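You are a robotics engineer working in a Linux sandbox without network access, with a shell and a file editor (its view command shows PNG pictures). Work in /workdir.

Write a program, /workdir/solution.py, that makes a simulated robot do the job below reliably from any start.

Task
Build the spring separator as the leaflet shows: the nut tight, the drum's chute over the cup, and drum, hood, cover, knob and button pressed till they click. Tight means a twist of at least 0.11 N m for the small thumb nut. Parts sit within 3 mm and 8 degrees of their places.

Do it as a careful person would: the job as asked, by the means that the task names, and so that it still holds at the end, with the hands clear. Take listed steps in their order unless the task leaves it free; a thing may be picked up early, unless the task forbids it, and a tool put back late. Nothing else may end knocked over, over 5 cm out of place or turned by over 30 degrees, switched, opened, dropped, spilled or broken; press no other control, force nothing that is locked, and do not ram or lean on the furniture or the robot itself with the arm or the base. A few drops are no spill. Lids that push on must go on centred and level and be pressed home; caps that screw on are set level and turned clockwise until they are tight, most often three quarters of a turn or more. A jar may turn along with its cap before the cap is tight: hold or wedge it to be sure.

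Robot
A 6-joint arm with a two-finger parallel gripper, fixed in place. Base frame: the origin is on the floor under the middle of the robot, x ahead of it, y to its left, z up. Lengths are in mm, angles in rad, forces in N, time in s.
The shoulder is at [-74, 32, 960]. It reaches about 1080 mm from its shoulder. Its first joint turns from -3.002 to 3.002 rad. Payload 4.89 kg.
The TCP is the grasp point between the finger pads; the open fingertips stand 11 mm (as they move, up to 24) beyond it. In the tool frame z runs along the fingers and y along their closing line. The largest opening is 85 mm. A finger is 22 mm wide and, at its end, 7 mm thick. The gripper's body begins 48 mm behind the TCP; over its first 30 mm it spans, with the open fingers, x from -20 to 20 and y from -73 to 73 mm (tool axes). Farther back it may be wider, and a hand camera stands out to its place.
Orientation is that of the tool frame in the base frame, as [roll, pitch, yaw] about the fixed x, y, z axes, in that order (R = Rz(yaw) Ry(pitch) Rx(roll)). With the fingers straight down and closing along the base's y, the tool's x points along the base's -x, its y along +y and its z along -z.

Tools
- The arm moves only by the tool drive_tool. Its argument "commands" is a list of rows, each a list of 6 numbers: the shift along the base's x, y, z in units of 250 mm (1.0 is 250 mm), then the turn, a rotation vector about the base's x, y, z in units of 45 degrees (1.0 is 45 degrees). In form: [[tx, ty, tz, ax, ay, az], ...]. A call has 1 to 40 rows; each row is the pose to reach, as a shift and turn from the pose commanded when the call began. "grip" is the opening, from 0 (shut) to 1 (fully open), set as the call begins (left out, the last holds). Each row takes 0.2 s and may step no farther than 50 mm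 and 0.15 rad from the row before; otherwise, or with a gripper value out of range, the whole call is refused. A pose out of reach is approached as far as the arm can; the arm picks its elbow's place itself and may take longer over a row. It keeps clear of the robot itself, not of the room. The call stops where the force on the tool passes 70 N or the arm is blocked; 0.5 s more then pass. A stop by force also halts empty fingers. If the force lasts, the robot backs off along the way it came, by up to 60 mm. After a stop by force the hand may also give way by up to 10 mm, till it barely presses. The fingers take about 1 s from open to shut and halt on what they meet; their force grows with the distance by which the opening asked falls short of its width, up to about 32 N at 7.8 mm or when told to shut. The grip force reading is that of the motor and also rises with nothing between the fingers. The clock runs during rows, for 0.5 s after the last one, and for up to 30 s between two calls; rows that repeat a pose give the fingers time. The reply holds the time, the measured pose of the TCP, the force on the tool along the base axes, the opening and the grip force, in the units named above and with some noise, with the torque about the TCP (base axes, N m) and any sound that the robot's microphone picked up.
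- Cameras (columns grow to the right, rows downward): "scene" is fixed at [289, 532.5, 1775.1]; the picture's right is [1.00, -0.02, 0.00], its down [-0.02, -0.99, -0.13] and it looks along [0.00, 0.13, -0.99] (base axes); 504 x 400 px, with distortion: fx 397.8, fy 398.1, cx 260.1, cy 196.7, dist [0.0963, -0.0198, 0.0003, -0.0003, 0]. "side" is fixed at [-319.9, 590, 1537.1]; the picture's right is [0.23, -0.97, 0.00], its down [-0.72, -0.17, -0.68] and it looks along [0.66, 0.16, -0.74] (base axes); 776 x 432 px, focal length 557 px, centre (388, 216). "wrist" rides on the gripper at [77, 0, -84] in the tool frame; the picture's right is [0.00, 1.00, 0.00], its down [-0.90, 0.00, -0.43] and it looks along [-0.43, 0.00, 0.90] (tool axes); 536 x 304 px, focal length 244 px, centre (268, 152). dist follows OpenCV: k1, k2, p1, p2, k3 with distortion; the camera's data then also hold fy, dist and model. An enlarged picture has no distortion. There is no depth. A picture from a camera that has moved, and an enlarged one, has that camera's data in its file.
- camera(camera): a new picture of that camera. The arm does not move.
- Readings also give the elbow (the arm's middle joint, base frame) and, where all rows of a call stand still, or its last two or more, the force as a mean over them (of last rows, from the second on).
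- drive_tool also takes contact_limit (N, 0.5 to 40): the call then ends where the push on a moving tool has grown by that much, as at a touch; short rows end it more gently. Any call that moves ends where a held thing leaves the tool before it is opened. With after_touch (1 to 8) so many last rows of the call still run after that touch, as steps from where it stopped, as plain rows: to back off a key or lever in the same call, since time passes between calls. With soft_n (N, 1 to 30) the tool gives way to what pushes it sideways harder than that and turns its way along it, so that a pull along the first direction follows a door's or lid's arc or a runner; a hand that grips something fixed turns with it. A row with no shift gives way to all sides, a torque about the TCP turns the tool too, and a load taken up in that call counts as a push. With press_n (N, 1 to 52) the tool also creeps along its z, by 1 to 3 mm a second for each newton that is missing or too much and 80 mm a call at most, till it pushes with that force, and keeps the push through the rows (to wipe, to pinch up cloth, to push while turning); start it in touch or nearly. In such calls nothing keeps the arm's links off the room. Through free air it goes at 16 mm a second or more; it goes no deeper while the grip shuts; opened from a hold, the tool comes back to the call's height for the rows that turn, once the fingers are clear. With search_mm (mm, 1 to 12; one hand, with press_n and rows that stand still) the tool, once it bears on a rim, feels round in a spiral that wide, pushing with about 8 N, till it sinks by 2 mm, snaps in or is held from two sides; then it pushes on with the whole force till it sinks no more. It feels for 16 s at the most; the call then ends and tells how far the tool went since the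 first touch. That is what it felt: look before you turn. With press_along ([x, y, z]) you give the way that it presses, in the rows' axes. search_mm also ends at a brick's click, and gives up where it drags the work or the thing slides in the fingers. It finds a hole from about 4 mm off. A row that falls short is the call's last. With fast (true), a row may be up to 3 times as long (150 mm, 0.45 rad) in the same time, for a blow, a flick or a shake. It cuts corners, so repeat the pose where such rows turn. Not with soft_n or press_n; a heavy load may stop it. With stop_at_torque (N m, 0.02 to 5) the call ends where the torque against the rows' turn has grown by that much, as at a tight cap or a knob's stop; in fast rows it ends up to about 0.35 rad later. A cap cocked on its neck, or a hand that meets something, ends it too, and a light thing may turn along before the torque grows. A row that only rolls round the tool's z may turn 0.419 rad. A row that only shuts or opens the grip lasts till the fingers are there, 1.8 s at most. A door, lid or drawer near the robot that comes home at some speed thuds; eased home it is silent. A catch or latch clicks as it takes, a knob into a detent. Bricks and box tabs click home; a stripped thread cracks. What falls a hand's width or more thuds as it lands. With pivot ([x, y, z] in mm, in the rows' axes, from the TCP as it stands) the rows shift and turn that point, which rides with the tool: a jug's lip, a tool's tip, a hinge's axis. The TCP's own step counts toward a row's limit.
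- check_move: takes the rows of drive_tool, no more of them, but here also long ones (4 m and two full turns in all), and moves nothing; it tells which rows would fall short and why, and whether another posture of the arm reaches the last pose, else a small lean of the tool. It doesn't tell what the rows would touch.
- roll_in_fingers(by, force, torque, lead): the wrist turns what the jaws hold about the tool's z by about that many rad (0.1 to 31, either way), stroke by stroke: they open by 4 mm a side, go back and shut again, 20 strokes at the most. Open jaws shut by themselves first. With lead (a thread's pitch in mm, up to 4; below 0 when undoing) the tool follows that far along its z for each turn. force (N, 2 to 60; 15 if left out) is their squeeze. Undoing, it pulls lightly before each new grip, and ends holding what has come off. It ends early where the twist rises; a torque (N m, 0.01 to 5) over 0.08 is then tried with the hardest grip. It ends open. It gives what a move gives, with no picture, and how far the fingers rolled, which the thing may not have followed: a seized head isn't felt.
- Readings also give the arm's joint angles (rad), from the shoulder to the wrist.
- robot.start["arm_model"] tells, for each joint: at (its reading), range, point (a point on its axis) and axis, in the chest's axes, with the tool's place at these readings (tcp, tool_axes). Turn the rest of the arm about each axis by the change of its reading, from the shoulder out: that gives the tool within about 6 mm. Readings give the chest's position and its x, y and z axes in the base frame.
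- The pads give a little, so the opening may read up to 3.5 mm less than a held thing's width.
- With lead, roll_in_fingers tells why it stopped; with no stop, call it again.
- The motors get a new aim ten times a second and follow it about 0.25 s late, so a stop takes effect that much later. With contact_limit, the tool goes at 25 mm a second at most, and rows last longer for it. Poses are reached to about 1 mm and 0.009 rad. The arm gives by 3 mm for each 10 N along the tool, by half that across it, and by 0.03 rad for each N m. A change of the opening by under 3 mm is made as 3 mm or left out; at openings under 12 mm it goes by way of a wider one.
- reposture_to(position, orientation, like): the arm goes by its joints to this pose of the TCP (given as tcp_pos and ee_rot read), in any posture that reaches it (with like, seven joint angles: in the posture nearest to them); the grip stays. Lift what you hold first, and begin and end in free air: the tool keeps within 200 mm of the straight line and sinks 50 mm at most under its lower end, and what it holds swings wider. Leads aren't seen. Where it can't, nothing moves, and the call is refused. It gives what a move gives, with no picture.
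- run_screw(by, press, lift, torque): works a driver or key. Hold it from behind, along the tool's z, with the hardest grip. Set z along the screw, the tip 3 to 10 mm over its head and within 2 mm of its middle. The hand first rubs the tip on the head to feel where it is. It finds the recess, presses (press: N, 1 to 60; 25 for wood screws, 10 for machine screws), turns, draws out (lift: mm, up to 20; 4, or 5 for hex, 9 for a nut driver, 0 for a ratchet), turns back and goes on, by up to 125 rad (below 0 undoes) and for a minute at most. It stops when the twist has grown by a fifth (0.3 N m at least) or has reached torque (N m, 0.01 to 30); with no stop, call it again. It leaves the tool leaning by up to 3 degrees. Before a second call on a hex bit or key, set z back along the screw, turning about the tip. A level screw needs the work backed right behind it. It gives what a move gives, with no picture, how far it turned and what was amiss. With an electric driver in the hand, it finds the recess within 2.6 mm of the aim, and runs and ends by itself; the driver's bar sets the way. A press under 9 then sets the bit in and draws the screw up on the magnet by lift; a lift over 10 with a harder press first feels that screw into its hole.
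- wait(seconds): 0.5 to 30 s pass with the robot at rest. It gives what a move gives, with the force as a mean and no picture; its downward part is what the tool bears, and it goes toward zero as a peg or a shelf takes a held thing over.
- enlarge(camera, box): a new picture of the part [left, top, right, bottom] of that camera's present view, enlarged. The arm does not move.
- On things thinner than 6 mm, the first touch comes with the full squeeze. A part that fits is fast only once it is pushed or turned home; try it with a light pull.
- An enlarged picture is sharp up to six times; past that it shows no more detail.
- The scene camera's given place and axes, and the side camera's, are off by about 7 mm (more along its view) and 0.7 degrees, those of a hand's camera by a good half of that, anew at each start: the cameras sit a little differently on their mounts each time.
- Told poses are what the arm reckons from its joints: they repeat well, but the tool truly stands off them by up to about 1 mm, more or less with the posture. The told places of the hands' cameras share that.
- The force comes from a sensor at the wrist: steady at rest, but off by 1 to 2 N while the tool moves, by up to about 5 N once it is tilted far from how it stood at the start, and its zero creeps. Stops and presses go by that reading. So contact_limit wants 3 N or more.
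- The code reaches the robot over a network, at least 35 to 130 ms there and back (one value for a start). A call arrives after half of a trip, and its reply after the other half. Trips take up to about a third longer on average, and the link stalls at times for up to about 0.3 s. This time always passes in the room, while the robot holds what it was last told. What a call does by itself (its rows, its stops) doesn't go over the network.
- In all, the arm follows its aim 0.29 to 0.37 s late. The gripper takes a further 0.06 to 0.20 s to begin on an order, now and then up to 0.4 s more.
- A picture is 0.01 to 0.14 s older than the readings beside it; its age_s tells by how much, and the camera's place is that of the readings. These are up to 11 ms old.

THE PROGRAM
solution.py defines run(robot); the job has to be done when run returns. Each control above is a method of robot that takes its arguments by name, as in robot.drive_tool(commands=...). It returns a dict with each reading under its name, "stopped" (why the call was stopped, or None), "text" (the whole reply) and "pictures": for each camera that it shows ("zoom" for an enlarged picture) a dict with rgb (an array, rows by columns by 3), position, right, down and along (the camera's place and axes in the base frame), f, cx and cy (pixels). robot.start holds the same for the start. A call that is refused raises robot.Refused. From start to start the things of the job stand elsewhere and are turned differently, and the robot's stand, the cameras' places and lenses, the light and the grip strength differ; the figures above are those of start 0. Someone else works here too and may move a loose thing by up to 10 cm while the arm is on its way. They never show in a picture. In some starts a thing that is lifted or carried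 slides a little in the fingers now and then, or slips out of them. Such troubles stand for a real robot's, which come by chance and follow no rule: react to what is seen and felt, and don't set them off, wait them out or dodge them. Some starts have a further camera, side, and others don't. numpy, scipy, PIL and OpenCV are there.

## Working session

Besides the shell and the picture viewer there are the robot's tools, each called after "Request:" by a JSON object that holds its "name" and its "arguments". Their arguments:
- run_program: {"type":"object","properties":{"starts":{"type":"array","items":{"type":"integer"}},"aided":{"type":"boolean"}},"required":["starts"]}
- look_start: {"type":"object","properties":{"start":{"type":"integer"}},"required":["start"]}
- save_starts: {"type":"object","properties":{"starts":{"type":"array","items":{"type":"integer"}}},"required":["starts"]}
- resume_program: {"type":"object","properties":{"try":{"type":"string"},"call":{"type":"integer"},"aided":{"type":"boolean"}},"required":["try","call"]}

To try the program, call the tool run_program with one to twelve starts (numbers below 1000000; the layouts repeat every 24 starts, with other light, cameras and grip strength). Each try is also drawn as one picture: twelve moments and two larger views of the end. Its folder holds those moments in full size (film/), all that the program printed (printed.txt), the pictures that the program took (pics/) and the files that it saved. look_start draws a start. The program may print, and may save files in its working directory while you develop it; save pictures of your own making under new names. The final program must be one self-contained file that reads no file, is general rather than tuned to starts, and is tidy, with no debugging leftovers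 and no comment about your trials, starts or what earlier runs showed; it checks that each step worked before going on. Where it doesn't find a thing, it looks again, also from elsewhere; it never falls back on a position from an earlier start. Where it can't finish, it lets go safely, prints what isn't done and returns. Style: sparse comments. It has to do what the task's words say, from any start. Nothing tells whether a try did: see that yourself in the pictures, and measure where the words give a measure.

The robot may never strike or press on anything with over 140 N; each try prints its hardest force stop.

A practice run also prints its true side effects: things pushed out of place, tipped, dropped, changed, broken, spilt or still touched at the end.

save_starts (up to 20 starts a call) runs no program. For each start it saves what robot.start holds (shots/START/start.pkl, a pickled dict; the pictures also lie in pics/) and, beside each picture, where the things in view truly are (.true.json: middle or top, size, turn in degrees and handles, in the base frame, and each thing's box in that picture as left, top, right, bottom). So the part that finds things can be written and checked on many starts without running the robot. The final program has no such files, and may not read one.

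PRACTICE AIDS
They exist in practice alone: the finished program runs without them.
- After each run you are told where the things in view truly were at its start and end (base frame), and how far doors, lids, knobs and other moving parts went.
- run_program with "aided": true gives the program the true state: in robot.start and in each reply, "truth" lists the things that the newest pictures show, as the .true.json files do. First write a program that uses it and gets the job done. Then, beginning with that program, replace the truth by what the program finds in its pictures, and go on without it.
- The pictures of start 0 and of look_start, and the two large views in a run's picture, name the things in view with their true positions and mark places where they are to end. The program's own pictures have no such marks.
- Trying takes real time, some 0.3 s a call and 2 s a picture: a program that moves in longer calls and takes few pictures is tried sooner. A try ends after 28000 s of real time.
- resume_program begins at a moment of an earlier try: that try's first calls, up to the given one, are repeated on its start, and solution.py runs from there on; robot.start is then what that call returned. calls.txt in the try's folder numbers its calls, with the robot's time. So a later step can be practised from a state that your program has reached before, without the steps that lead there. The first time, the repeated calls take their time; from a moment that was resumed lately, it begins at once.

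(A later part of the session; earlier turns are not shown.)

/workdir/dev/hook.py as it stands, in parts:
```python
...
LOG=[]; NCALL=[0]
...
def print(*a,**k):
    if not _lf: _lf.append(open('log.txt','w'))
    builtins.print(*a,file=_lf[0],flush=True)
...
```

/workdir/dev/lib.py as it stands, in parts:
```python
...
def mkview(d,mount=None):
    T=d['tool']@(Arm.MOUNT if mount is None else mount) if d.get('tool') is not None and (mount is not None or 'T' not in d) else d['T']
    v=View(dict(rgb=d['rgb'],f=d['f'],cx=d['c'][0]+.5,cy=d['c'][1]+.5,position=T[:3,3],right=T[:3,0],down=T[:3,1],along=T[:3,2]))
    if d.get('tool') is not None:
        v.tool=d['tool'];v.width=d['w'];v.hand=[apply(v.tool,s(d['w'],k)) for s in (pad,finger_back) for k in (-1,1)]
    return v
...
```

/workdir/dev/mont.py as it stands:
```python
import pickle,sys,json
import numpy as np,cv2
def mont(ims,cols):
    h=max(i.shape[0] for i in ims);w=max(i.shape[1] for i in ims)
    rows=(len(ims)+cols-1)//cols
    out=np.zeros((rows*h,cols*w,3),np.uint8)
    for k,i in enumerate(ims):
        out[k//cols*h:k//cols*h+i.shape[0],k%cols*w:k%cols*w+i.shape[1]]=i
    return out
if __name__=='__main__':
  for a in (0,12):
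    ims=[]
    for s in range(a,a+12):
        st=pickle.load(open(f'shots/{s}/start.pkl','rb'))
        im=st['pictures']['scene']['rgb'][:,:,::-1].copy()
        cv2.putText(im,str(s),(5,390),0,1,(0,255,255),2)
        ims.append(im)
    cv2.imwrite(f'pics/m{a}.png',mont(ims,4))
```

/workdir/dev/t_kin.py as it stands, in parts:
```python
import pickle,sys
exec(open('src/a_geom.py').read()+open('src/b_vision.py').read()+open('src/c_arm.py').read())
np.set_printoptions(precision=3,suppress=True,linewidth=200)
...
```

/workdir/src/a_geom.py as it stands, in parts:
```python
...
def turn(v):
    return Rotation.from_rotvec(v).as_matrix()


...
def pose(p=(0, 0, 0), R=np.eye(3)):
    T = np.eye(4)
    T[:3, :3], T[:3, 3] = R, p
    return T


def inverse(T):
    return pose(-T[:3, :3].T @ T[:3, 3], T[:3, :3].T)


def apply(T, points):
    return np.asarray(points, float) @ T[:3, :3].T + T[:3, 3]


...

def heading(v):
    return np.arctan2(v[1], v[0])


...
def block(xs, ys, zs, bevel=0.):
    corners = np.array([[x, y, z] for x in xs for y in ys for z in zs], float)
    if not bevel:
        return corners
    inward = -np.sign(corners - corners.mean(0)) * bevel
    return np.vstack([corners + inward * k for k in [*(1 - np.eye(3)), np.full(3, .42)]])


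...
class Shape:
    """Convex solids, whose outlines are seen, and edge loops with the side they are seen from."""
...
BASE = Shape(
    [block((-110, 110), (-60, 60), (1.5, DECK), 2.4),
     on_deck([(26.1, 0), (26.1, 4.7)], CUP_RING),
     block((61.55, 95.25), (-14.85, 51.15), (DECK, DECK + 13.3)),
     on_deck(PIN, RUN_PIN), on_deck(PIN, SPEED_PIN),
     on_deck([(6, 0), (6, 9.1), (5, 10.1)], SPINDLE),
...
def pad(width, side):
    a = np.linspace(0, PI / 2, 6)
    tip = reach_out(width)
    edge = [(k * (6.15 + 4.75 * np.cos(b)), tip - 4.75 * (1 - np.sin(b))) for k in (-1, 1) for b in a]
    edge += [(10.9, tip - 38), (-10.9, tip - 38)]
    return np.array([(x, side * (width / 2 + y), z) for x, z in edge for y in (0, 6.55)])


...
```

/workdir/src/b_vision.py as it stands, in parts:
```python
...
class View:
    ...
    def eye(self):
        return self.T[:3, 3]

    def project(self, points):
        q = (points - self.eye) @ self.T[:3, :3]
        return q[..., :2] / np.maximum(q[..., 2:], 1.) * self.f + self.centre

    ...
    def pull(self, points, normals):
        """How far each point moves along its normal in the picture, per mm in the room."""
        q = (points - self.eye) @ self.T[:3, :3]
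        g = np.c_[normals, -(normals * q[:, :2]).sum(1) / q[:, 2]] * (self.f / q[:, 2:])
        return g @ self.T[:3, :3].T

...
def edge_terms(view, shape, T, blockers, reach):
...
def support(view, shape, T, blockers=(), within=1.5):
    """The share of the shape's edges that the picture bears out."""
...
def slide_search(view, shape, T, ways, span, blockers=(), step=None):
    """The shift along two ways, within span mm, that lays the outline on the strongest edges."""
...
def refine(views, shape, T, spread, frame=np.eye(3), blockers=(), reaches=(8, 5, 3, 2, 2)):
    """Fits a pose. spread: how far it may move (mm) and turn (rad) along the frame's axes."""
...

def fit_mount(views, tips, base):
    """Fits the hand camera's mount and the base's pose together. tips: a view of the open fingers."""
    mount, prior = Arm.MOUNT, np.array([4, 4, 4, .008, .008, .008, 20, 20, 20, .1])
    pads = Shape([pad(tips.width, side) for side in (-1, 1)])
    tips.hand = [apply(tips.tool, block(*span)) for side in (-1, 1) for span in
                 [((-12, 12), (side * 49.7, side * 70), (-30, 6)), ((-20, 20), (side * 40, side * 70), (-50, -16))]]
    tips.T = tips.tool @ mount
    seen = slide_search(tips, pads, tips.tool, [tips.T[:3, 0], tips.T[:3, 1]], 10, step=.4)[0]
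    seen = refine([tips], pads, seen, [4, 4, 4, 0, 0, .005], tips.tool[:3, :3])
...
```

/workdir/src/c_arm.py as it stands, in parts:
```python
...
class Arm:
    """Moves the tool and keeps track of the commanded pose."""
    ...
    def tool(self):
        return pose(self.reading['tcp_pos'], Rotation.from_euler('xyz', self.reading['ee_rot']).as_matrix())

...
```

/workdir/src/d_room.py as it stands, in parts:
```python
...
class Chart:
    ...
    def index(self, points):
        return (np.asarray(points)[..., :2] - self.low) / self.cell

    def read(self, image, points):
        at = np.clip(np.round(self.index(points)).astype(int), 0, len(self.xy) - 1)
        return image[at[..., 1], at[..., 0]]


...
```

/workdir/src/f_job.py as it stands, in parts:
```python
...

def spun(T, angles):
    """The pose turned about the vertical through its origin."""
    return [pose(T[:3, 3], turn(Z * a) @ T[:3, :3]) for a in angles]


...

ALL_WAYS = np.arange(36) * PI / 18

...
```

Request:
{"name": "run_program", "arguments": {"starts": [1,2,3,4,6,7,8,9,10,11,12,13], "aided": true}}

```text
start 1: the program ran to its end; ended at 5 s after 2 calls; force stops 0; side effects: none; picture: runs/013_start1/film.png
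truly, at the start (base frame, mm): separator base middle [328.0, 806.0, 779.0], turned -8.0 degrees; floor disc middle [169.0, 652.0, 745.0], turned 4.0 degrees; rotor middle [153.0, 759.0, 747.0], turned 1.0 degrees; catch cup middle [468.0, 683.0, 758.0], turned -109.0 degrees; baffle ring middle [64.0, 781.0, 749.0], turned 13.0 degrees; hopper middle [244.0, 944.0, 758.0], turned 27.0 degrees; battery middle [476.0, 901.0, 765.0], turned 166.0 degrees; battery middle [334.0, 664.0, 765.0], turned -150.0 degrees; small thumb nut middle [545.0, 613.0, 747.0], turned 58.0 degrees; separator drum middle [129.0, 889.0, 765.0], turned 13.0 degrees; drum hood middle [96.0, 632.0, 750.0], turned -177.0 degrees; battery cover middle [356.0, 935.0, 761.0], turned -83.0 degrees; speed knob middle [340.0, 610.0, 749.0], turned -171.0 degrees; run button middle [245.0, 679.0, 747.0], turned 61.0 degrees
truly, at the end (base frame, mm): separator base middle [328.0, 806.0, 779.0], turned -8.0 degrees; floor disc middle [169.0, 652.0, 745.0], turned 4.0 degrees; rotor middle [153.0, 759.0, 747.0], turned 1.0 degrees; catch cup middle [468.0, 683.0, 758.0], turned -109.0 degrees; baffle ring middle [64.0, 781.0, 749.0], turned 13.0 degrees; hopper middle [244.0, 944.0, 758.0], turned 27.0 degrees; battery middle [476.0, 901.0, 765.0], turned 166.0 degrees; battery middle [334.0, 664.0, 765.0], turned -150.0 degrees; small thumb nut middle [545.0, 613.0, 747.0], turned 58.0 degrees; separator drum middle [129.0, 889.0, 765.0], turned 13.0 degrees; drum hood middle [96.0, 632.0, 750.0], turned -177.0 degrees; battery cover middle [356.0, 935.0, 761.0], turned -83.0 degrees; speed knob middle [340.0, 610.0, 749.0], turned -171.0 degrees; run button middle [245.0, 679.0, 747.0], turned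 61.0 degrees; triangle ring middle [-13.0, 662.0, 745.0], turned 20.0 degrees; round ring middle [-68.0, 730.0, 745.0], turned 0.0 degrees

  File "solution.py", line 1325, in photos
    b.travel(pose(np.r_[(b.kin.origin+level(a)*380)[:2],room.table+300],tool_axes(a+PI)),grip=1.)
    ~~~~~~~~^^^^^^^^^^^^^^^^^^^^^^^^^^^^^^^^^^^^^^^^^^^^^^^^^^^^^^^^^^^^^^^^^^^^^^^^^^^^^^^^^^^^^
  File "solution.py", line 936, in travel
    self.expect(arm.follow(poses + [goal], **options))
    ~~~~~~~~~~~^^^^^^^^^^^^^^^^^^^^^^^^^^^^^^^^^^^^^^^
  File "solution.py", line 943, in expect
    raise Trouble(stopped)
<run_path>.Trouble: the arm fell short

real 2 s

start 2: the program ran to its end; ended at 71 s after 48 calls; force stops 0; side effects: none; picture: runs/013_start2/film.png
truly, at the start (base frame, mm): separator base middle [550.0, 513.0, 779.0], turned -46.0 degrees; floor disc middle [332.0, 482.0, 745.0], turned -50.0 degrees; rotor middle [434.0, 390.0, 747.0], turned -114.0 degrees; catch cup middle [712.0, 541.0, 758.0], turned 159.0 degrees; baffle ring middle [405.0, 627.0, 749.0], turned -31.0 degrees; hopper middle [569.0, 659.0, 758.0], turned 47.0 degrees; battery middle [786.0, 463.0, 765.0], turned -177.0 degrees; battery middle [453.0, 468.0, 765.0], turned 85.0 degrees; small thumb nut middle [490.0, 317.0, 747.0], turned -17.0 degrees; separator drum middle [469.0, 714.0, 765.0], turned 110.0 degrees; drum hood middle [268.0, 586.0, 750.0], turned -47.0 degrees; battery cover middle [703.0, 385.0, 761.0], turned -76.0 degrees; speed knob middle [382.0, 525.0, 749.0], turned -169.0 degrees; run button middle [664.0, 578.0, 747.0], turned -127.0 degrees; locating pin middle [670.0, 212.0, 764.0], turned -45.0 degrees; punch middle [700.0, 242.0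, 767.0], turned -45.0 degrees
truly, at the end (base frame, mm): separator base middle [550.0, 513.0, 779.0], turned -46.0 degrees; floor disc middle [332.0, 482.0, 745.0], turned -50.0 degrees; rotor middle [434.0, 390.0, 747.0], turned -114.0 degrees; catch cup middle [712.0, 541.0, 758.0], turned 159.0 degrees; baffle ring middle [405.0, 627.0, 749.0], turned -31.0 degrees; hopper middle [569.0, 659.0, 758.0], turned 47.0 degrees; battery middle [786.0, 463.0, 765.0], turned -177.0 degrees; battery middle [453.0, 468.0, 765.0], turned 85.0 degrees; small thumb nut middle [490.0, 317.0, 747.0], turned -17.0 degrees; separator drum middle [469.0, 714.0, 765.0], turned 110.0 degrees; drum hood middle [268.0, 586.0, 750.0], turned -47.0 degrees; battery cover middle [703.0, 385.0, 761.0], turned -76.0 degrees; speed knob middle [382.0, 525.0, 749.0], turned -169.0 degrees; run button middle [664.0, 578.0, 747.0], turned -127.0 degrees; separator leaflet middle [762.0, 744.0, 873.0], turned -54.0 degrees; lock nest middle [746.0, 301.0, 753.0], turned -52.0 degrees
Traceback (most recent call last):
  File "solution.py", line 1306, in run
    b.survey();photos(b);b.calibrate();wristphotos(b);print('mount',b.arm.mount[:3,3],b.room.base[:3,3])
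                         ~~~~~~~~~~~^^
  File "solution.py", line 968, in calibrate
    raise Trouble('the base was not found')
<run_path>.Trouble: the base was not found

real 57 s

start 3: the program ran to its end; ended at 3 s after 2 calls; force stops 0; side effects: none; picture: runs/013_start3/film.png
truly, at the start (base frame, mm): separator base middle [205.0, 745.0, 779.0], turned 0.0 degrees; floor disc middle [240.0, 859.0, 745.0], turned 131.0 degrees; rotor middle [75.0, 593.0, 747.0], turned 61.0 degrees; catch cup middle [443.0, 647.0, 758.0], turned 75.0 degrees; baffle ring middle [16.0, 692.0, 749.0], turned -108.0 degrees; hopper middle [124.0, 880.0, 758.0], turned 6.0 degrees; battery middle [301.0, 620.0, 765.0], turned -111.0 degrees; battery middle [399.0, 578.0, 765.0], turned -3.0 degrees; small thumb nut middle [190.0, 645.0, 747.0], turned 117.0 degrees; separator drum middle [-5.0, 795.0, 765.0], turned -157.0 degrees; drum hood middle [-14.0, 604.0, 750.0], turned 175.0 degrees; battery cover middle [396.0, 808.0, 761.0], turned -78.0 degrees; speed knob middle [185.0, 577.0, 749.0], turned -163.0 degrees; run button middle [254.0, 592.0, 747.0], turned -143.0 degrees; locating pin middle [524.0, 624.0, 764.0], turned 0.0 degrees; locating pin middle [566.0, 624.0, 764.0], turned 0.0 degrees
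truly, at the end (base frame, mm): separator base middle [205.0, 745.0, 779.0], turned 0.0 degrees; floor disc middle [240.0, 859.0, 745.0], turned 131.0 degrees; rotor middle [75.0, 593.0, 747.0], turned 61.0 degrees; catch cup middle [443.0, 647.0, 758.0], turned 75.0 degrees; baffle ring middle [16.0, 692.0, 749.0], turned -108.0 degrees; hopper middle [124.0, 880.0, 758.0], turned 6.0 degrees; battery middle [301.0, 620.0, 765.0], turned -111.0 degrees; battery middle [399.0, 578.0, 765.0], turned -3.0 degrees; small thumb nut middle [190.0, 645.0, 747.0], turned 117.0 degrees; separator drum middle [-5.0, 795.0, 765.0], turned -157.0 degrees; drum hood middle [-14.0, 604.0, 750.0], turned 175.0 degrees; battery cover middle [396.0, 808.0, 761.0], turned -78.0 degrees; speed knob middle [185.0, 577.0, 749.0], turned -163.0 degrees; run button middle [254.0, 592.0, 747.0], turned -143.0 degrees; triangle ring middle [-113.0, 612.0, 745.0], turned 20.0 degrees; round ring middle [-168.0, 680.0, 745.0], turned 0.0 degrees

  File "solution.py", line 1325, in photos
    b.travel(pose(np.r_[(b.kin.origin+level(a)*380)[:2],room.table+300],tool_axes(a+PI)),grip=1.)
    ~~~~~~~~^^^^^^^^^^^^^^^^^^^^^^^^^^^^^^^^^^^^^^^^^^^^^^^^^^^^^^^^^^^^^^^^^^^^^^^^^^^^^^^^^^^^^
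  File "solution.py", line 936, in travel
    self.expect(arm.follow(poses + [goal], **options))
    ~~~~~~~~~~~^^^^^^^^^^^^^^^^^^^^^^^^^^^^^^^^^^^^^^^
  File "solution.py", line 943, in expect
    raise Trouble(stopped)
<run_path>.Trouble: the arm fell short

real 2 s

start 4: the program ran to its end; ended at 653 s after 407 calls; force stops 0; side effects: none; picture: runs/013_start4/film.png
truly, at the start (base frame, mm): separator base middle [205.0, 745.0, 779.0], turned 0.0 degrees; floor disc middle [1.0, 595.0, 745.0], turned 162.0 degrees; rotor middle [85.0, 620.0, 747.0], turned 40.0 degrees; catch cup middle [399.0, 695.0, 758.0], turned -149.0 degrees; baffle ring middle [-28.0, 747.0, 749.0], turned -20.0 degrees; hopper middle [171.0, 893.0, 758.0], turned 180.0 degrees; battery middle [373.0, 796.0, 765.0], turned -163.0 degrees; battery middle [287.0, 585.0, 765.0], turned -176.0 degrees; small thumb nut middle [255.0, 648.0, 747.0], turned -81.0 degrees; separator drum middle [291.0, 863.0, 765.0], turned -19.0 degrees; drum hood middle [79.0, 866.0, 750.0], turned -102.0 degrees; battery cover middle [403.0, 878.0, 761.0], turned -121.0 degrees; speed knob middle [323.0, 638.0, 749.0], turned 61.0 degrees; run button middle [428.0, 580.0, 747.0], turned 86.0 degrees
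truly, at the end (base frame, mm): separator base middle [205.0, 746.0, 779.0], turned 0.0 degrees; floor disc middle [144.0, 751.0, 787.0], turned 150.0 degrees; rotor middle [143.0, 751.0, 799.0], turned 90.0 degrees; catch cup middle [212.0, 750.0, 800.0], turned -170.0 degrees; baffle ring middle [143.0, 751.0, 855.0], turned -20.0 degrees; hopper middle [143.0, 751.0, 883.0], turned -141.0 degrees; battery middle [283.0, 781.0, 807.0], turned -91.0 degrees; battery middle [284.0, 748.0, 807.0], turned -140.0 degrees; small thumb nut middle [143.0, 750.0, 813.0], turned -116.0 degrees; separator drum middle [155.0, 750.0, 818.0], turned -1.0 degrees; drum hood middle [143.0, 750.0, 866.0], turned -80.0 degrees; battery cover middle [283.0, 764.0, 809.0], turned -180.0 degrees; speed knob middle [283.0, 704.0, 791.0], turned 51.0 degrees; run button middle [233.0, 703.0, 790.0], turned 100.0 degrees; separator leaflet middle [190.0, 1044.0, 873.0], turned 3.0 degrees; wedge cord lock middle [-112.0, 750.0, 746.0], turned -25.0 degrees
real 563 s

start 6: the program ran to its end; ended at 4 s after 2 calls; force stops 0; side effects: none; picture: runs/013_start6/film.png
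truly, at the start (base frame, mm): separator base middle [611.0, 443.0, 779.0], turned -47.0 degrees; floor disc middle [388.0, 424.0, 745.0], turned -45.0 degrees; rotor middle [482.0, 340.0, 747.0], turned 165.0 degrees; catch cup middle [731.0, 241.0, 758.0], turned 153.0 degrees; baffle ring middle [450.0, 585.0, 749.0], turned -38.0 degrees; hopper middle [653.0, 584.0, 758.0], turned -45.0 degrees; battery middle [737.0, 529.0, 765.0], turned -144.0 degrees; battery middle [604.0, 282.0, 765.0], turned -93.0 degrees; small thumb nut middle [610.0, 208.0, 747.0], turned -86.0 degrees; separator drum middle [533.0, 657.0, 765.0], turned 138.0 degrees; drum hood middle [374.0, 542.0, 750.0], turned 147.0 degrees; battery cover middle [789.0, 375.0, 761.0], turned -12.0 degrees; speed knob middle [465.0, 442.0, 749.0], turned 114.0 degrees; run button middle [730.0, 329.0, 747.0], turned 46.0 degrees; locating pin middle [741.0, 142.0, 764.0], turned -45.0 degrees; locating pin middle [771.0, 112.0, 764.0], turned -45.0 degrees
truly, at the end (base frame, mm): separator base middle [611.0, 443.0, 779.0], turned -47.0 degrees; floor disc middle [388.0, 424.0, 745.0], turned -45.0 degrees; rotor middle [482.0, 340.0, 747.0], turned 165.0 degrees; catch cup middle [731.0, 241.0, 758.0], turned 153.0 degrees; baffle ring middle [450.0, 585.0, 749.0], turned -38.0 degrees; hopper middle [653.0, 584.0, 758.0], turned -45.0 degrees; battery middle [737.0, 529.0, 765.0], turned -144.0 degrees; battery middle [604.0, 282.0, 765.0], turned -93.0 degrees; small thumb nut middle [610.0, 208.0, 747.0], turned -86.0 degrees; separator drum middle [533.0, 657.0, 765.0], turned 138.0 degrees; drum hood middle [374.0, 542.0, 750.0], turned 147.0 degrees; battery cover middle [789.0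, 375.0, 761.0], turned -12.0 degrees; speed knob middle [465.0, 442.0, 749.0], turned 114.0 degrees; run button middle [730.0, 329.0, 747.0], turned 46.0 degrees; triangle ring middle [282.0, 583.0, 745.0], turned -25.0 degrees; round ring middle [291.0, 670.0, 745.0], turned -45.0 degrees

  File "solution.py", line 1325, in photos
    b.travel(pose(np.r_[(b.kin.origin+level(a)*380)[:2],room.table+300],tool_axes(a+PI)),grip=1.)
    ~~~~~~~~^^^^^^^^^^^^^^^^^^^^^^^^^^^^^^^^^^^^^^^^^^^^^^^^^^^^^^^^^^^^^^^^^^^^^^^^^^^^^^^^^^^^^
  File "solution.py", line 936, in travel
    self.expect(arm.follow(poses + [goal], **options))
    ~~~~~~~~~~~^^^^^^^^^^^^^^^^^^^^^^^^^^^^^^^^^^^^^^^
  File "solution.py", line 943, in expect
    raise Trouble(stopped)
<run_path>.Trouble: the arm fell short

real 3 s

start 7: the program ran to its end; ended at 2 s after 2 calls; force stops 0; side effects: none; picture: runs/013_start7/film.png
truly, at the start (base frame, mm): separator base middle [324.0, 860.0, 779.0], turned -91.0 degrees; floor disc middle [152.0, 622.0, 745.0], turned -63.0 degrees; rotor middle [259.0, 671.0, 747.0], turned -3.0 degrees; catch cup middle [509.0, 645.0, 758.0], turned 177.0 degrees; baffle ring middle [100.0, 738.0, 749.0], turned 30.0 degrees; hopper middle [201.0, 789.0, 758.0], turned 148.0 degrees; battery middle [213.0, 909.0, 765.0], turned -95.0 degrees; battery middle [432.0, 821.0, 765.0], turned 37.0 degrees; small thumb nut middle [417.0, 703.0, 747.0], turned -112.0 degrees; separator drum middle [73.0, 900.0, 765.0], turned 139.0 degrees; drum hood middle [63.0, 640.0, 750.0], turned 23.0 degrees; battery cover middle [514.0, 878.0, 761.0], turned 114.0 degrees; speed knob middle [441.0, 627.0, 749.0], turned 153.0 degrees; run button middle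 [346.0, 650.0, 747.0], turned -131.0 degrees; triangle ring middle [-13.0, 662.0, 745.0], turned 20.0 degrees; round ring middle [-68.0, 730.0, 745.0], turned 0.0 degrees
truly, at the end (base frame, mm): separator base middle [324.0, 860.0, 779.0], turned -91.0 degrees; floor disc middle [152.0, 622.0, 745.0], turned -63.0 degrees; rotor middle [259.0, 671.0, 747.0], turned -3.0 degrees; catch cup middle [509.0, 645.0, 758.0], turned 177.0 degrees; baffle ring middle [100.0, 738.0, 749.0], turned 30.0 degrees; hopper middle [201.0, 789.0, 758.0], turned 148.0 degrees; battery middle [213.0, 909.0, 765.0], turned -95.0 degrees; battery middle [432.0, 821.0, 765.0], turned 37.0 degrees; small thumb nut middle [417.0, 703.0, 747.0], turned -112.0 degrees; separator drum middle [73.0, 900.0, 765.0], turned 139.0 degrees; drum hood middle [63.0, 640.0, 750.0], turned 23.0 degrees; battery cover middle [514.0, 878.0, 761.0], turned 114.0 degrees; speed knob middle [441.0, 627.0, 749.0], turned 153.0 degrees; run button middle [346.0, 650.0, 747.0], turned -131.0 degrees; triangle ring middle [-13.0, 662.0, 745.0], turned 20.0 degrees; round ring middle [-68.0, 730.0, 745.0], turned 0.0 degrees

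  File "solution.py", line 1325, in photos
    b.travel(pose(np.r_[(b.kin.origin+level(a)*380)[:2],room.table+300],tool_axes(a+PI)),grip=1.)
    ~~~~~~~~^^^^^^^^^^^^^^^^^^^^^^^^^^^^^^^^^^^^^^^^^^^^^^^^^^^^^^^^^^^^^^^^^^^^^^^^^^^^^^^^^^^^^
  File "solution.py", line 936, in travel
    self.expect(arm.follow(poses + [goal], **options))
    ~~~~~~~~~~~^^^^^^^^^^^^^^^^^^^^^^^^^^^^^^^^^^^^^^^
  File "solution.py", line 943, in expect
    raise Trouble(stopped)
<run_path>.Trouble: the arm fell short

real 2 s

start 8: the program ran to its end; ended at 617 s after 375 calls; force stops 0; side effects: none; picture: runs/013_start8/film.png
truly, at the start (base frame, mm): separator base middle [198.0, 689.0, 779.0], turned -3.0 degrees; floor disc middle [86.0, 529.0, 745.0], turned 11.0 degrees; rotor middle [270.0, 539.0, 747.0], turned -32.0 degrees; catch cup middle [350.0, 538.0, 758.0], turned -27.0 degrees; baffle ring middle [-17.0, 665.0, 749.0], turned 88.0 degrees; hopper middle [111.0, 803.0, 758.0], turned -13.0 degrees; battery middle [418.0, 570.0, 765.0], turned 98.0 degrees; battery middle [409.0, 721.0, 765.0], turned 100.0 degrees; small thumb nut middle [130.0, 591.0, 747.0], turned 19.0 degrees; separator drum middle [9.0, 825.0, 776.0], turned -47.0 degrees; drum hood middle [-12.0, 560.0, 750.0], turned 34.0 degrees; battery cover middle [347.0, 827.0, 761.0], turned 108.0 degrees; speed knob middle [472.0, 532.0, 749.0], turned -172.0 degrees; run button middle [407.0, 671.0, 747.0], turned 70.0 degrees; triangle ring middle [-113.0, 562.0, 745.0], turned 20.0 degrees; round ring middle [-168.0, 630.0, 745.0], turned 0.0 degrees
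truly, at the end (base frame, mm): separator base middle [198.0, 689.0, 779.0], turned -3.0 degrees; floor disc middle [137.0, 697.0, 787.0], turned 7.0 degrees; rotor middle [137.0, 697.0, 799.0], turned 87.0 degrees; catch cup middle [206.0, 694.0, 800.0], turned -112.0 degrees; baffle ring middle [137.0, 698.0, 855.0], turned 117.0 degrees; hopper middle [137.0, 697.0, 883.0], turned -3.0 degrees; battery middle [277.0, 719.0, 807.0], turned 176.0 degrees; battery middle [276.0, 687.0, 807.0], turned 98.0 degrees; small thumb nut middle [137.0, 697.0, 813.0], turned -16.0 degrees; separator drum middle [148.0, 696.0, 818.0], turned -3.0 degrees; drum hood middle [137.0, 697.0, 866.0], turned 68.0 degrees; battery cover middle [277.0, 703.0, 809.0], turned -3.0 degrees; speed knob middle [274.0, 643.0, 791.0], turned -122.0 degrees; run button middle [224.0, 645.0, 790.0], turned 127.0 degrees; wedge cord lock middle [-112.0, 700.0, 746.0], turned -25.0 degrees; separator leaflet middle [196.0, 1035.0, 873.0], turned -7.0 degrees
real 522 s

start 9: the program ran to its end; ended at 585 s after 371 calls; force stops 0; side effects: none; picture: runs/013_start9/film.png
truly, at the start (base frame, mm): separator base middle [130.0, 673.0, 779.0], turned -6.0 degrees; floor disc middle [278.0, 545.0, 745.0], turned -133.0 degrees; rotor middle [166.0, 554.0, 747.0], turned 33.0 degrees; catch cup middle [372.0, 533.0, 758.0], turned -107.0 degrees; baffle ring middle [-88.0, 696.0, 749.0], turned 29.0 degrees; hopper middle [55.0, 826.0, 758.0], turned 73.0 degrees; battery middle [147.0, 812.0, 765.0], turned 13.0 degrees; battery middle [368.0, 735.0, 765.0], turned -92.0 degrees; small thumb nut middle [294.0, 699.0, 747.0], turned -53.0 degrees; separator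 drum middle [236.0, 811.0, 765.0], turned -106.0 degrees; drum hood middle [-70.0, 555.0, 750.0], turned 148.0 degrees; battery cover middle [369.0, 931.0, 761.0], turned 115.0 degrees; speed knob middle [320.0, 776.0, 749.0], turned -95.0 degrees; run button middle [287.0, 618.0, 747.0], turned -36.0 degrees; locating pin middle [474.0, 574.0, 764.0], turned 0.0 degrees; punch middle [474.0, 616.0, 767.0], turned 0.0 degrees
truly, at the end (base frame, mm): separator base middle [130.0, 673.0, 779.0], turned -6.0 degrees; floor disc middle [70.0, 685.0, 787.0], turned 125.0 degrees; rotor middle [70.0, 684.0, 799.0], turned -6.0 degrees; catch cup middle [136.0, 677.0, 800.0], turned -6.0 degrees; baffle ring middle [70.0, 685.0, 855.0], turned -16.0 degrees; hopper middle [69.0, 685.0, 883.0], turned 104.0 degrees; battery middle [211.0, 699.0, 807.0], turned 94.0 degrees; battery middle [208.0, 666.0, 807.0], turned -125.0 degrees; small thumb nut middle [69.0, 685.0, 813.0], turned -13.0 degrees; separator drum middle [81.0, 683.0, 818.0], turned -7.0 degrees; drum hood middle [69.0, 685.0, 866.0], turned 164.0 degrees; battery cover middle [210.0, 682.0, 809.0], turned -6.0 degrees; speed knob middle [204.0, 623.0, 791.0], turned -6.0 degrees; run button middle [154.0, 627.0, 790.0], turned 54.0 degrees; wedge cord lock middle [-162.0, 700.0, 746.0], turned -25.0 degrees; separator leaflet middle [76.0, 998.0, 873.0], turned 2.0 degrees
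real 499 s

start 10: the program ran to its end; ended at 658 s after 384 calls; force stops 0; side effects: none; picture: runs/013_start10/film.png
truly, at the start (base frame, mm): separator base middle [260.0, 761.0, 779.0], turned -5.0 degrees; floor disc middle [101.0, 588.0, 745.0], turned 31.0 degrees; rotor middle [291.0, 647.0, 747.0], turned -98.0 degrees; catch cup middle [378.0, 643.0, 758.0], turned 21.0 degrees; baffle ring middle [198.0, 593.0, 749.0], turned 92.0 degrees; hopper middle [108.0, 908.0, 758.0], turned -16.0 degrees; battery middle [440.0, 842.0, 765.0], turned 3.0 degrees; battery middle [444.0, 636.0, 765.0], turned -20.0 degrees; small thumb nut middle [24.0, 695.0, 747.0], turned -28.0 degrees; separator drum middle [78.0, 800.0, 765.0], turned -18.0 degrees; drum hood middle [13.0, 591.0, 750.0], turned 88.0 degrees; battery cover middle [467.0, 724.0, 761.0], turned -168.0 degrees; speed knob middle [218.0, 902.0, 749.0], turned 118.0 degrees; run button middle [205.0, 653.0, 747.0], turned -5.0 degrees; locating pin middle [574.0, 624.0, 764.0], turned 0.0 degrees; locating pin middle [616.0, 624.0, 764.0], turned 0.0 degrees
truly, at the end (base frame, mm): separator base middle [286.0, 767.0, 779.0], turned -11.0 degrees; floor disc middle [226.0, 784.0, 787.0], turned -100.0 degrees; rotor middle [226.0, 784.0, 799.0], turned -101.0 degrees; catch cup middle [293.0, 771.0, 800.0], turned -81.0 degrees; baffle ring middle [226.0, 784.0, 855.0], turned 109.0 degrees; hopper middle [226.0, 784.0, 883.0], turned -41.0 degrees; battery middle [368.0, 786.0, 807.0], turned 19.0 degrees; battery middle [362.0, 754.0, 807.0], turned 19.0 degrees; small thumb nut middle [226.0, 784.0, 813.0], turned -71.0 degrees; separator drum middle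 [237.0, 782.0, 818.0], turned -11.0 degrees; drum hood middle [226.0, 784.0, 866.0], turned 89.0 degrees; battery cover middle [366.0, 770.0, 809.0], turned 169.0 degrees; speed knob middle [354.0, 711.0, 791.0], turned 129.0 degrees; run button middle [305.0, 720.0, 790.0], turned -1.0 degrees; separator leaflet middle [263.0, 1078.0, 873.0], turned 3.0 degrees; wedge cord lock middle [-62.0, 750.0, 746.0], turned -25.0 degrees
TROUBLE 31 disc the disc is no longer there
real 573 s

start 11: the program ran to its end; ended at 71 s after 48 calls; force stops 0; side effects: none; picture: runs/013_start11/film.png
truly, at the start (base frame, mm): separator base middle [331.0, 710.0, 779.0], turned 2.0 degrees; floor disc middle [169.0, 542.0, 745.0], turned -8.0 degrees; rotor middle [324.0, 852.0, 747.0], turned -118.0 degrees; catch cup middle [549.0, 552.0, 758.0], turned 150.0 degrees; baffle ring middle [135.0, 668.0, 749.0], turned -129.0 degrees; hopper middle [1.0, 766.0, 758.0], turned -100.0 degrees; battery middle [432.0, 846.0, 765.0], turned -18.0 degrees; battery middle [455.0, 566.0, 765.0], turned -154.0 degrees; small thumb nut middle [552.0, 834.0, 747.0], turned 142.0 degrees; separator drum middle [101.0, 800.0, 765.0], turned -103.0 degrees; drum hood middle [65.0, 566.0, 750.0], turned 34.0 degrees; battery cover middle [511.0, 671.0, 761.0], turned -88.0 degrees; speed knob middle [243.0, 855.0, 749.0], turned -50.0 degrees; run button middle [355.0, 570.0, 747.0], turned 64.0 degrees; triangle ring middle [-13.0, 562.0, 745.0], turned 20.0 degrees; round ring middle [-68.0, 630.0, 745.0], turned 0.0 degrees
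truly, at the end (base frame, mm): separator base middle [331.0, 710.0, 779.0], turned 2.0 degrees; floor disc middle [169.0, 542.0, 745.0], turned -8.0 degrees; rotor middle [324.0, 852.0, 747.0], turned -118.0 degrees; catch cup middle [549.0, 552.0, 758.0], turned 150.0 degrees; baffle ring middle [135.0, 668.0, 749.0], turned -129.0 degrees; hopper middle [1.0, 766.0, 758.0], turned -100.0 degrees; battery middle [432.0, 846.0, 765.0], turned -18.0 degrees; battery middle [455.0, 566.0, 765.0], turned -154.0 degrees; small thumb nut middle [552.0, 834.0, 747.0], turned 142.0 degrees; separator drum middle [101.0, 800.0, 765.0], turned -103.0 degrees; drum hood middle [65.0, 566.0, 750.0], turned 34.0 degrees; battery cover middle [511.0, 671.0, 761.0], turned -88.0 degrees; speed knob middle [243.0, 855.0, 749.0], turned -50.0 degrees; run button middle [355.0, 570.0, 747.0], turned 64.0 degrees; lock nest middle [615.0, 690.0, 753.0], turned -7.0 degrees; stop collar middle [615.0, 760.0, 754.0], turned 0.0 degrees
Traceback (most recent call last):
  File "solution.py", line 1306, in run
    b.survey();photos(b);b.calibrate();wristphotos(b);print('mount',b.arm.mount[:3,3],b.room.base[:3,3])
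                         ~~~~~~~~~~~^^
  File "solution.py", line 968, in calibrate
    raise Trouble('the base was not found')
<run_path>.Trouble: the base was not found

real 48 s

start 12: the program ran to its end; ended at 4 s after 2 calls; force stops 0; side effects: none; picture: runs/013_start12/film.png
truly, at the start (base frame, mm): separator base middle [672.0, 453.0, 779.0], turned -45.0 degrees; floor disc middle [598.0, 311.0, 745.0], turned -103.0 degrees; rotor middle [674.0, 270.0, 747.0], turned 32.0 degrees; catch cup middle [719.0, 222.0, 758.0], turned -45.0 degrees; baffle ring middle [558.0, 645.0, 749.0], turned -37.0 degrees; hopper middle [542.0, 401.0, 758.0], turned -88.0 degrees; battery middle [737.0, 527.0, 765.0], turned -154.0 degrees; battery middle [794.0, 285.0, 765.0], turned -10.0 degrees; small thumb nut middle [459.0, 557.0, 747.0], turned 55.0 degrees; separator drum middle [661.0, 725.0, 765.0], turned 51.0 degrees; drum hood middle [476.0, 485.0, 750.0], turned 34.0 degrees; battery cover middle [868.0, 449.0, 761.0], turned 20.0 degrees; speed knob middle [842.0, 262.0, 749.0], turned 7.0 degrees; run button middle [494.0, 356.0, 747.0], turned 174.0 degrees; locating pin middle [812.0, 142.0, 764.0], turned -45.0 degrees; punch middle [841.0, 171.0, 767.0], turned -45.0 degrees
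truly, at the end (base frame, mm): separator base middle [672.0, 453.0, 779.0], turned -45.0 degrees; floor disc middle [598.0, 311.0, 745.0], turned -103.0 degrees; rotor middle [674.0, 270.0, 747.0], turned 32.0 degrees; catch cup middle [719.0, 222.0, 758.0], turned -45.0 degrees; baffle ring middle [558.0, 645.0, 749.0], turned -37.0 degrees; hopper middle [542.0, 401.0, 758.0], turned -88.0 degrees; battery middle [737.0, 527.0, 765.0], turned -154.0 degrees; battery middle [794.0, 285.0, 765.0], turned -10.0 degrees; small thumb nut middle [459.0, 557.0, 747.0], turned 55.0 degrees; separator drum middle [661.0, 725.0, 765.0], turned 51.0 degrees; drum hood middle [476.0, 485.0, 750.0], turned 34.0 degrees; battery cover middle [868.0, 449.0, 761.0], turned 20.0 degrees; speed knob middle [842.0, 262.0, 749.0], turned 7.0 degrees; run button middle [494.0, 356.0, 747.0], turned 174.0 degrees; triangle ring middle [353.0, 583.0, 745.0], turned -25.0 degrees

  File "solution.py", line 1325, in photos
    b.travel(pose(np.r_[(b.kin.origin+level(a)*380)[:2],room.table+300],tool_axes(a+PI)),grip=1.)
    ~~~~~~~~^^^^^^^^^^^^^^^^^^^^^^^^^^^^^^^^^^^^^^^^^^^^^^^^^^^^^^^^^^^^^^^^^^^^^^^^^^^^^^^^^^^^^
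  File "solution.py", line 936, in travel
    self.expect(arm.follow(poses + [goal], **options))
    ~~~~~~~~~~~^^^^^^^^^^^^^^^^^^^^^^^^^^^^^^^^^^^^^^^
  File "solution.py", line 943, in expect
    raise Trouble(stopped)
<run_path>.Trouble: the arm fell short

real 3 s

start 13: the program ran to its end; ended at 3 s after 2 calls; force stops 0; side effects: none; picture: runs/013_start13/film.png
truly, at the start (base frame, mm): separator base middle [268.0, 716.0, 779.0], turned -7.0 degrees; floor disc middle [126.0, 592.0, 745.0], turned 82.0 degrees; rotor middle [200.0, 601.0, 747.0], turned -5.0 degrees; catch cup middle [497.0, 633.0, 758.0], turned -110.0 degrees; baffle ring middle [100.0, 687.0, 749.0], turned -88.0 degrees; hopper middle [293.0, 883.0, 758.0], turned 124.0 degrees; battery middle [433.0, 736.0, 765.0], turned 174.0 degrees; battery middle [485.0, 737.0, 765.0], turned -155.0 degrees; small thumb nut middle [22.0, 579.0, 747.0], turned 76.0 degrees; separator drum middle [62.0, 801.0, 765.0], turned 44.0 degrees; drum hood middle [15.0, 649.0, 750.0], turned -89.0 degrees; battery cover middle [529.0, 882.0, 761.0], turned -111.0 degrees; speed knob middle [351.0, 583.0, 749.0], turned -68.0 degrees; run button middle [435.0, 589.0, 747.0], turned -99.0 degrees; locating pin middle [574.0, 624.0, 764.0], turned 0.0 degrees; punch middle [574.0, 666.0, 767.0], turned 0.0 degrees
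truly, at the end (base frame, mm): separator base middle [268.0, 716.0, 779.0], turned -7.0 degrees; floor disc middle [126.0, 592.0, 745.0], turned 82.0 degrees; rotor middle [200.0, 601.0, 747.0], turned -5.0 degrees; catch cup middle [497.0, 633.0, 758.0], turned -110.0 degrees; baffle ring middle [100.0, 687.0, 749.0], turned -88.0 degrees; hopper middle [293.0, 883.0, 758.0], turned 124.0 degrees; battery middle [433.0, 736.0, 765.0], turned 174.0 degrees; battery middle [485.0, 737.0, 765.0], turned -155.0 degrees; small thumb nut middle [22.0, 579.0, 747.0], turned 76.0 degrees; separator drum middle [62.0, 801.0, 765.0], turned 44.0 degrees; drum hood middle [15.0, 649.0, 750.0], turned -89.0 degrees; battery cover middle [529.0, 882.0, 761.0], turned -111.0 degrees; speed knob middle [351.0, 583.0, 749.0], turned -68.0 degrees; run button middle [435.0, 589.0, 747.0], turned -99.0 degrees; triangle ring middle [-63.0, 612.0, 745.0], turned 20.0 degrees; round ring middle [-118.0, 680.0, 745.0], turned 0.0 degrees

  File "solution.py", line 1325, in photos
    b.travel(pose(np.r_[(b.kin.origin+level(a)*380)[:2],room.table+300],tool_axes(a+PI)),grip=1.)
    ~~~~~~~~^^^^^^^^^^^^^^^^^^^^^^^^^^^^^^^^^^^^^^^^^^^^^^^^^^^^^^^^^^^^^^^^^^^^^^^^^^^^^^^^^^^^^
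  File "solution.py", line 936, in travel
    self.expect(arm.follow(poses + [goal], **options))
    ~~~~~~~~~~~^^^^^^^^^^^^^^^^^^^^^^^^^^^^^^^^^^^^^^^
  File "solution.py", line 943, in expect
    raise Trouble(stopped)
<run_path>.Trouble: the arm fell short

real 3 s
```

```bash
cd /workdir && for s in 1 3 7; do head -3 runs/013_start$s/log.txt | cut -c1-300; done; grep calibrate runs/013_start2/log.txt | head -4;  grep calibrate runs/013_start11/log.txt | head -4; grep -h 'calibrate base' runs/013_start{4,8,9,10}/log.txt | cut -c1-50 | tr '\n' ' '; python - <<'E'
import pickle
for s in (2,11):
    L=pickle.load(open(f'/workdir/runs/013_start{s}/LOG.pkl','rb'));print([(d['n'],d['who'][-1]) for d in L][10:16])
E
```

```text
  #2 drive t=5 21 {'grip': 1.0} [2.2, 405.5, 1045.8] F [-0.4, 0.0, 0.3] M [0.01, -0.05, 0.0] w 85.2 0.1 out of reach, approached as far as the arm can: row 18 (row 18: the arm would meet the robot's body; short by 38.0 mm and 0.122 rad)

  File "solution.py", line 1325, in photos
  #2 drive t=3 18 {'grip': 1.0} [14.5, 401.2, 1036.7] F [0.4, 0.4, 0.0] M [-0.06, 0.03, -0.03] w 85.2 0.0 out of reach, approached as far as the arm can: row 11 (row 11: the arm would meet the robot's body; short by 12.0 mm and 0.052 rad)

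  File "solution.py", line 1325, in photos
  #2 drive t=2 17 {'grip': 1.0} [-74.9, 406.5, 1030.6] F [0.6, 0.2, 0.3] M [-0.02, 0.1, 0.0] w 85.3 0.0 out of reach, approached as far as the arm can: row 6 (row 6: the arm would meet the robot's body; short by 8.0 mm and 0.175 rad)

  File "solution.py", line 1325, in photos
  @14 calibrate base support 0.96 [547.14 513.97 743.05] yaw -46.9 tilt 0.0
  @16 calibrate base support 0.62 [547.14 513.97 743.05] yaw -46.9 tilt 0.0
  @19 calibrate base support 0.38 [547.14 513.97 743.05] yaw -46.9 tilt 0.0
  @23 calibrate base support 0.96 [547.07 514.31 743.05] yaw -46.9 tilt 0.0
  @14 calibrate base support 0.95 [332.83 708.05 743.38] yaw 2.1 tilt 0.0
  @16 calibrate base support 0.50 [332.83 708.05 743.38] yaw 2.1 tilt 0.0
  @19 calibrate base support 0.40 [332.83 708.05 743.38] yaw 2.1 tilt 0.0
  @23 calibrate base support 0.94 [332.96 708.13 743.71] yaw 2.0 tilt 0.0
  @14 calibrate base support 0.95 [205.2  744.68 7   @16 calibrate base support 0.95 [205.2  744.68 7   @19 calibrate base support 0.93 [205.2  744.68 7   @14 calibrate base support 0.97 [198.08 689.42 7   @16 calibrate base support 0.98 [198.08 689.42 7   @19 calibrate base support 0.93 [198.08 689.42 7   @14 calibrate base support 0.97 [131.3  672.55 7   @16 calibrate base support 0.98 [131.3  672.55 7   @19 calibrate base support 0.92 [131.3  672.55 7   @14 calibrate base support 0.97 [259.62 761.21 7   @16 calibrate base support 0.98 [259.62 761.21 7   @19 calibrate base support 0.94 [259.62 761.21 7 [(12, 'photos'), (14, 'calibrate'), (16, 'calibrate'), (19, 'calibrate'), (20, 'calibrate'), (21, 'survey')]
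[(12, 'photos'), (14, 'calibrate'), (16, 'calibrate'), (19, 'calibrate'), (20, 'calibrate'), (21, 'survey')]
```

```bash
cd /workdir && python - <<'E'
s=open('src/b_vision.py').read()
a=s.index("def fit_mount(")
s=s[:a]+'''def locate_base(view, T, span, blockers=()):
    """Fits the base to one view, from a guess that may be off by span mm and a few degrees."""
    found = [slide_search(view, BASE, S, [X, Y], span, blockers) for S in spun(T, np.radians([0, -2, 2, -4, 4]))]
    T = max(found, key=lambda pair: pair[1])[0]
    return refine([view], BASE, T, [5, 5, 8, 0, 0, .05], blockers=blockers, reaches=(12, 10, 8, 5, 3))


def fit_mount(views, tips, base):
    """Fits the hand camera's mount and the base's pose together. tips: a view of the open fingers."""
    mount, prior = Arm.MOUNT, np.array([4, 4, 4, .008, .008, .008, 20, 20, 20, .1])
    pads = Shape([pad(tips.width, side) for side in (-1, 1)])
    tips.hand = [apply(tips.tool, block(*span)) for side in (-1, 1) for span in
                 [((-12, 12), (side * 49.7, side * 70), (-30, 6)), ((-20, 20), (side * 40, side * 70), (-50, -16))]]
    tips.T = tips.tool @ mount
    seen = slide_search(tips, pads, tips.tool, [tips.T[:3, 0], tips.T[:3, 1]], 10, step=.4)[0]
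    seen = refine([tips], pads, seen, [4, 4, 4, 0, 0, .005], tips.tool[:3, :3])
    marks = [tips.project(apply(seen, pads.points[::6]))]
    mount = pose(-(inverse(tips.tool) @ seen)[:3, 3]) @ mount
    for view in views:
        view.T = view.tool @ mount
        base = locate_base(view, base, 25)
        marks.append(view.project(apply(base, BASE.solids[0])))
    for reach in (0, 0, 6, 4, 3, 2, 2):
        off = inverse(Arm.MOUNT) @ mount
        A = np.diag(prior ** -2.)
        b = -np.r_[off[:3, 3], Rotation.from_matrix(off[:3, :3]).as_rotvec(), np.zeros(4)] / prior ** 2
        for view, uv in zip([tips, *views], marks):
            view.T = view.tool @ mount
            on_base = view is not tips
            if reach:
                shape, T = (BASE, base) if on_base else (pads, tips.tool)
                points, g, offset, weight = edge_terms(view, shape, T, (), reach)
            else:
                points = apply(base, BASE.solids[0]) if on_base else apply(tips.tool, pads.points[::6])
                offset = (uv - view.project(points)).ravel()
                normals, points = np.tile(np.eye(2), (len(points), 1)), np.repeat(points, 2, 0)
                g, weight = view.pull(points, normals), np.ones(len(points))
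            R = view.T[:3, :3]
            J = np.c_[-g @ R, -np.cross(points - view.eye, g) @ R,
                      g * on_base, np.cross(points - base[:3, 3], g)[:, 2] * on_base]
            weight = weight * (.15 if on_base else .04)
            A, b = A + J.T @ (J * weight[:, None]), b + J.T @ (offset * weight)
        step = np.linalg.solve(A, b)
        mount = mount @ pose(step[:3], turn(step[3:6]))
        base = pose(base[:3, 3] + step[6:9], turn(Z * step[9]) @ base[:3, :3])
    return mount, base, min(support(view, BASE, base) for view in views)
'''
open('src/b_vision.py','w').write(s)
s=open('src/f_job.py').read()
a=s.index("def spun(");b=s.index("ALL_WAYS =")
sp=s[a:b];s=s[:a]+s[b:];open('src/f_job.py','w').write(s)
g=open('src/a_geom.py').read()
g=g.replace("def heading(v):",sp+"def heading(v):");open('src/a_geom.py','w').write(g)
E
cat > dev/t_cal.py <<'E'
exec(open('/workdir/dev/lib.py').read())
for r in sys.argv[1:]:
    L=[d for d in pickle.load(open(f'runs/{r}/LOG.pkl','rb')) if d['who'][-1]=='calibrate'][:4]
    t=[t for t in L[0]['truth'] if t['name']=='separator base'][0]
    V=[mkview(d,Arm.MOUNT) for d in L]
    B=pose(np.r_[t['centre'][:2],740]+[9,-8,0],turn(Z*np.radians(t['yaw']+2)))
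    m,B,q=fit_mount(V[:3],V[3],B);o=inverse(Arm.MOUNT)@m
    print(r,round(q,2),B[:3,3]-np.r_[t['centre'][:2],740],'mount',m[:3,3]-Arm.MOUNT[:3,3],Rotation.from_matrix(o[:3,:3]).as_rotvec()*1000)
E
python dev/t_cal.py 012_start0 012_start5 013_start{2,4,8,9,10,11}; grep -h miss runs/013_start{4,9}/log.txt | awk '{printf "%s ", $0; if(NR%4==0) print ""}' | sed 's/ *miss rad.tan.z//g; s/rot \[[^]]*\]//g' | head -30
```

```text
012_start0 0.92 [ 0.26 -0.98 -1.83] mount [-2.79  3.13 -5.27] [ 2.05 -0.14 -2.13]
012_start5 0.89 [-0.28 -0.46 -1.16] mount [ 2.8  -2.12  2.14] [-1.48  0.6   2.66]
013_start2 0.91 [-0.38  0.55  0.36] mount [-1.25  3.88  5.16] [ 4.75 -1.71 -4.97]
013_start4 0.93 [ 0.2  -0.32 -0.56] mount [-3.44  0.82  0.26] [-0.62 -8.21 -4.29]
013_start8 0.92 [ 0.08  0.42 -0.35] mount [-1.84  2.45  1.  ] [ 3.76  1.78 -0.5 ]
013_start9 0.92 [ 1.29 -0.45 -0.96] mount [ 5.6  -0.53 -0.51] [-1.34  6.2   6.8 ]
013_start10 0.94 [-0.39  0.22 -0.98] mount [ 1.91 -0.21 -3.54] [1.35 4.17 0.81]
013_start11 0.94 [0.59 0.04 0.77] mount [-3.85 -0.21  6.11] [6.37 3.59 2.59]
 [ 0.06 -0.12  0.28]  [ 0.1  -0.41 -0.22]  [ 0.69  0.56 -0.22]  [-0.23  0.76  2.68]  
 [0.33 0.17 0.45]  [-0.42 -0.32  0.15]  [ 0.39  0.48 -0.35]  [ 0.09  0.44 27.85]  
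 [ 0.11 -0.63 -0.31]  [-0.07  0.05  0.09]  [-0.15 -0.16 -0.31]  [-0.39  0.22  3.49]  
 [0.27 0.2  0.37]  [ 0.58  0.13 -0.23]  [0.27 0.2  0.27]  [-0.21 -0.06  8.67]  
 [-0.19 -0.08  0.08]  [-0.39 -0.45  0.38]  [0.65 0.27 0.18]  [0.17 0.13 2.78]  
 [ 0.76  0.12 -0.19]  [-0.08  0.5   0.41]  [-0.64 -0.09 -0.59]  [ 0.01 -0.52  2.51]  
 [-0.33 -0.13 -0.1 ]  [-0.23 -0.11  0.1 ]  [ 0.45  0.47 -0.2 ]  [-0.33 -0.13  3.9 ]  
 [-0.09  0.01 -0.23]  [-0.03 -0.18 -0.03]  [ 0.06 -0.15 -0.13]  [-0.   -0.28 10.77]  
 [-0.41  0.09  0.18]  [0.45 0.05 0.08]  [ 0.22  0.08 -0.62]  [ 0.06 -0.08 10.58]  
 [-0.45 -0.2   0.14]  [-0.51 -0.01 -0.16]  [ 0.15  0.6  -0.16]  [ 0.12 -0.03  4.04]  
 [0.41 0.02 0.35]  [ 0.71  0.08 -0.05]  [-0.23 -0.82  0.25]  [-0.57  0.34  3.05]  
 [-0.09 -0.6   0.2 ]  [0.71 0.3  0.2 ]  [-0.12 -0.4   0.2 ]  [-0.58  0.15  4.1 ]  
 [-0.05 -0.71  0.34]  [-0.09  0.59 -0.66]  [-0.07  0.39  0.14]  [ 0.3  -0.17  2.34]  
 [-0.17 -0.07  0.4 ]  [-0.16 -0.17 -0.5 ]  [ 0.34 -0.12  0.5 ]  [-0.79  0.06  3.6 ]  
 [ 0.82  0.47 -0.11]  [ 0.09 -0.21 -0.01]  [-0.1  -0.33 -0.01]  [0.46 0.13 2.99]  
 [-0.05 -0.29 -0.32]  [-0.36  0.31 -0.32]  [-0.16  0.41  0.58]  [0.14 0.21 3.08]  
 [-0.43  0.04  0.27]  [ 0.57 -0.05 -0.43]  [-0.02 -0.36  0.37]  [-0.12 -0.46 16.67]  
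 [-0.14 -0.18 -0.56]  [0.56 0.03 0.24]  [-0.43 -0.49 -0.16]  [ 0.16 -0.08 16.54]  
 [-0.28 -0.51 -0.37]  [ 0.21 -0.11  0.73]  [ 0.31 -0.   -0.67]  [0.2  0.69 9.73]  
 [0.44 0.37 0.3 ]  [-0.36  0.29 -0.  ]  [-0.14  0.24 -0.6 ]  [0.15 0.3  3.1 ]  
 [ 0.13 -0.17  0.41]  [-0.49  0.3  -0.09]  [-0.05 -0.31 -0.69]  [ 0.05 -0.29  2.91]  
 [-0.44  0.07  0.24]  [0.04 0.24 0.04]  [-0.03  0.03 -0.36]  [-0.1  -0.18  4.54]  
 [0.22 0.47 0.53]  [-0.1   0.5   0.03]  [-0.07 -0.93  0.03]  [-0.09 -0.42  4.43]  
 [ 0.43 -0.13  0.45]  [-0.48 -0.64 -0.45]  [0.1  0.   0.35]  [0.15 0.22 3.85]  
 [ 0.26  0.24 -0.24]  [0.07 0.11 0.36]  [0.26 0.24 0.16]  [-0.3  -0.13  3.66]  
 [-0.26  0.17 -0.07]  [0.15 0.07 0.53]  [ 0.24  0.17 -0.17]  [ 0.45 -0.12  3.93]  
 [-0.16  0.14 -0.16]  [0.04 0.24 0.14]  [-0.16  0.04 -0.26]  [-0.06 -0.06  2.64]  
 [-0.47  0.44  0.16]  [ 0.14 -0.15  0.46]  [-0.06 -0.25  0.26]  [0.04 0.15 4.06]  
 [-0.32 -0.08  0.22]  [ 0.28  0.03 -0.18]  [ 0.18  0.03 -0.38]  [0.18 0.13 3.12]  
```

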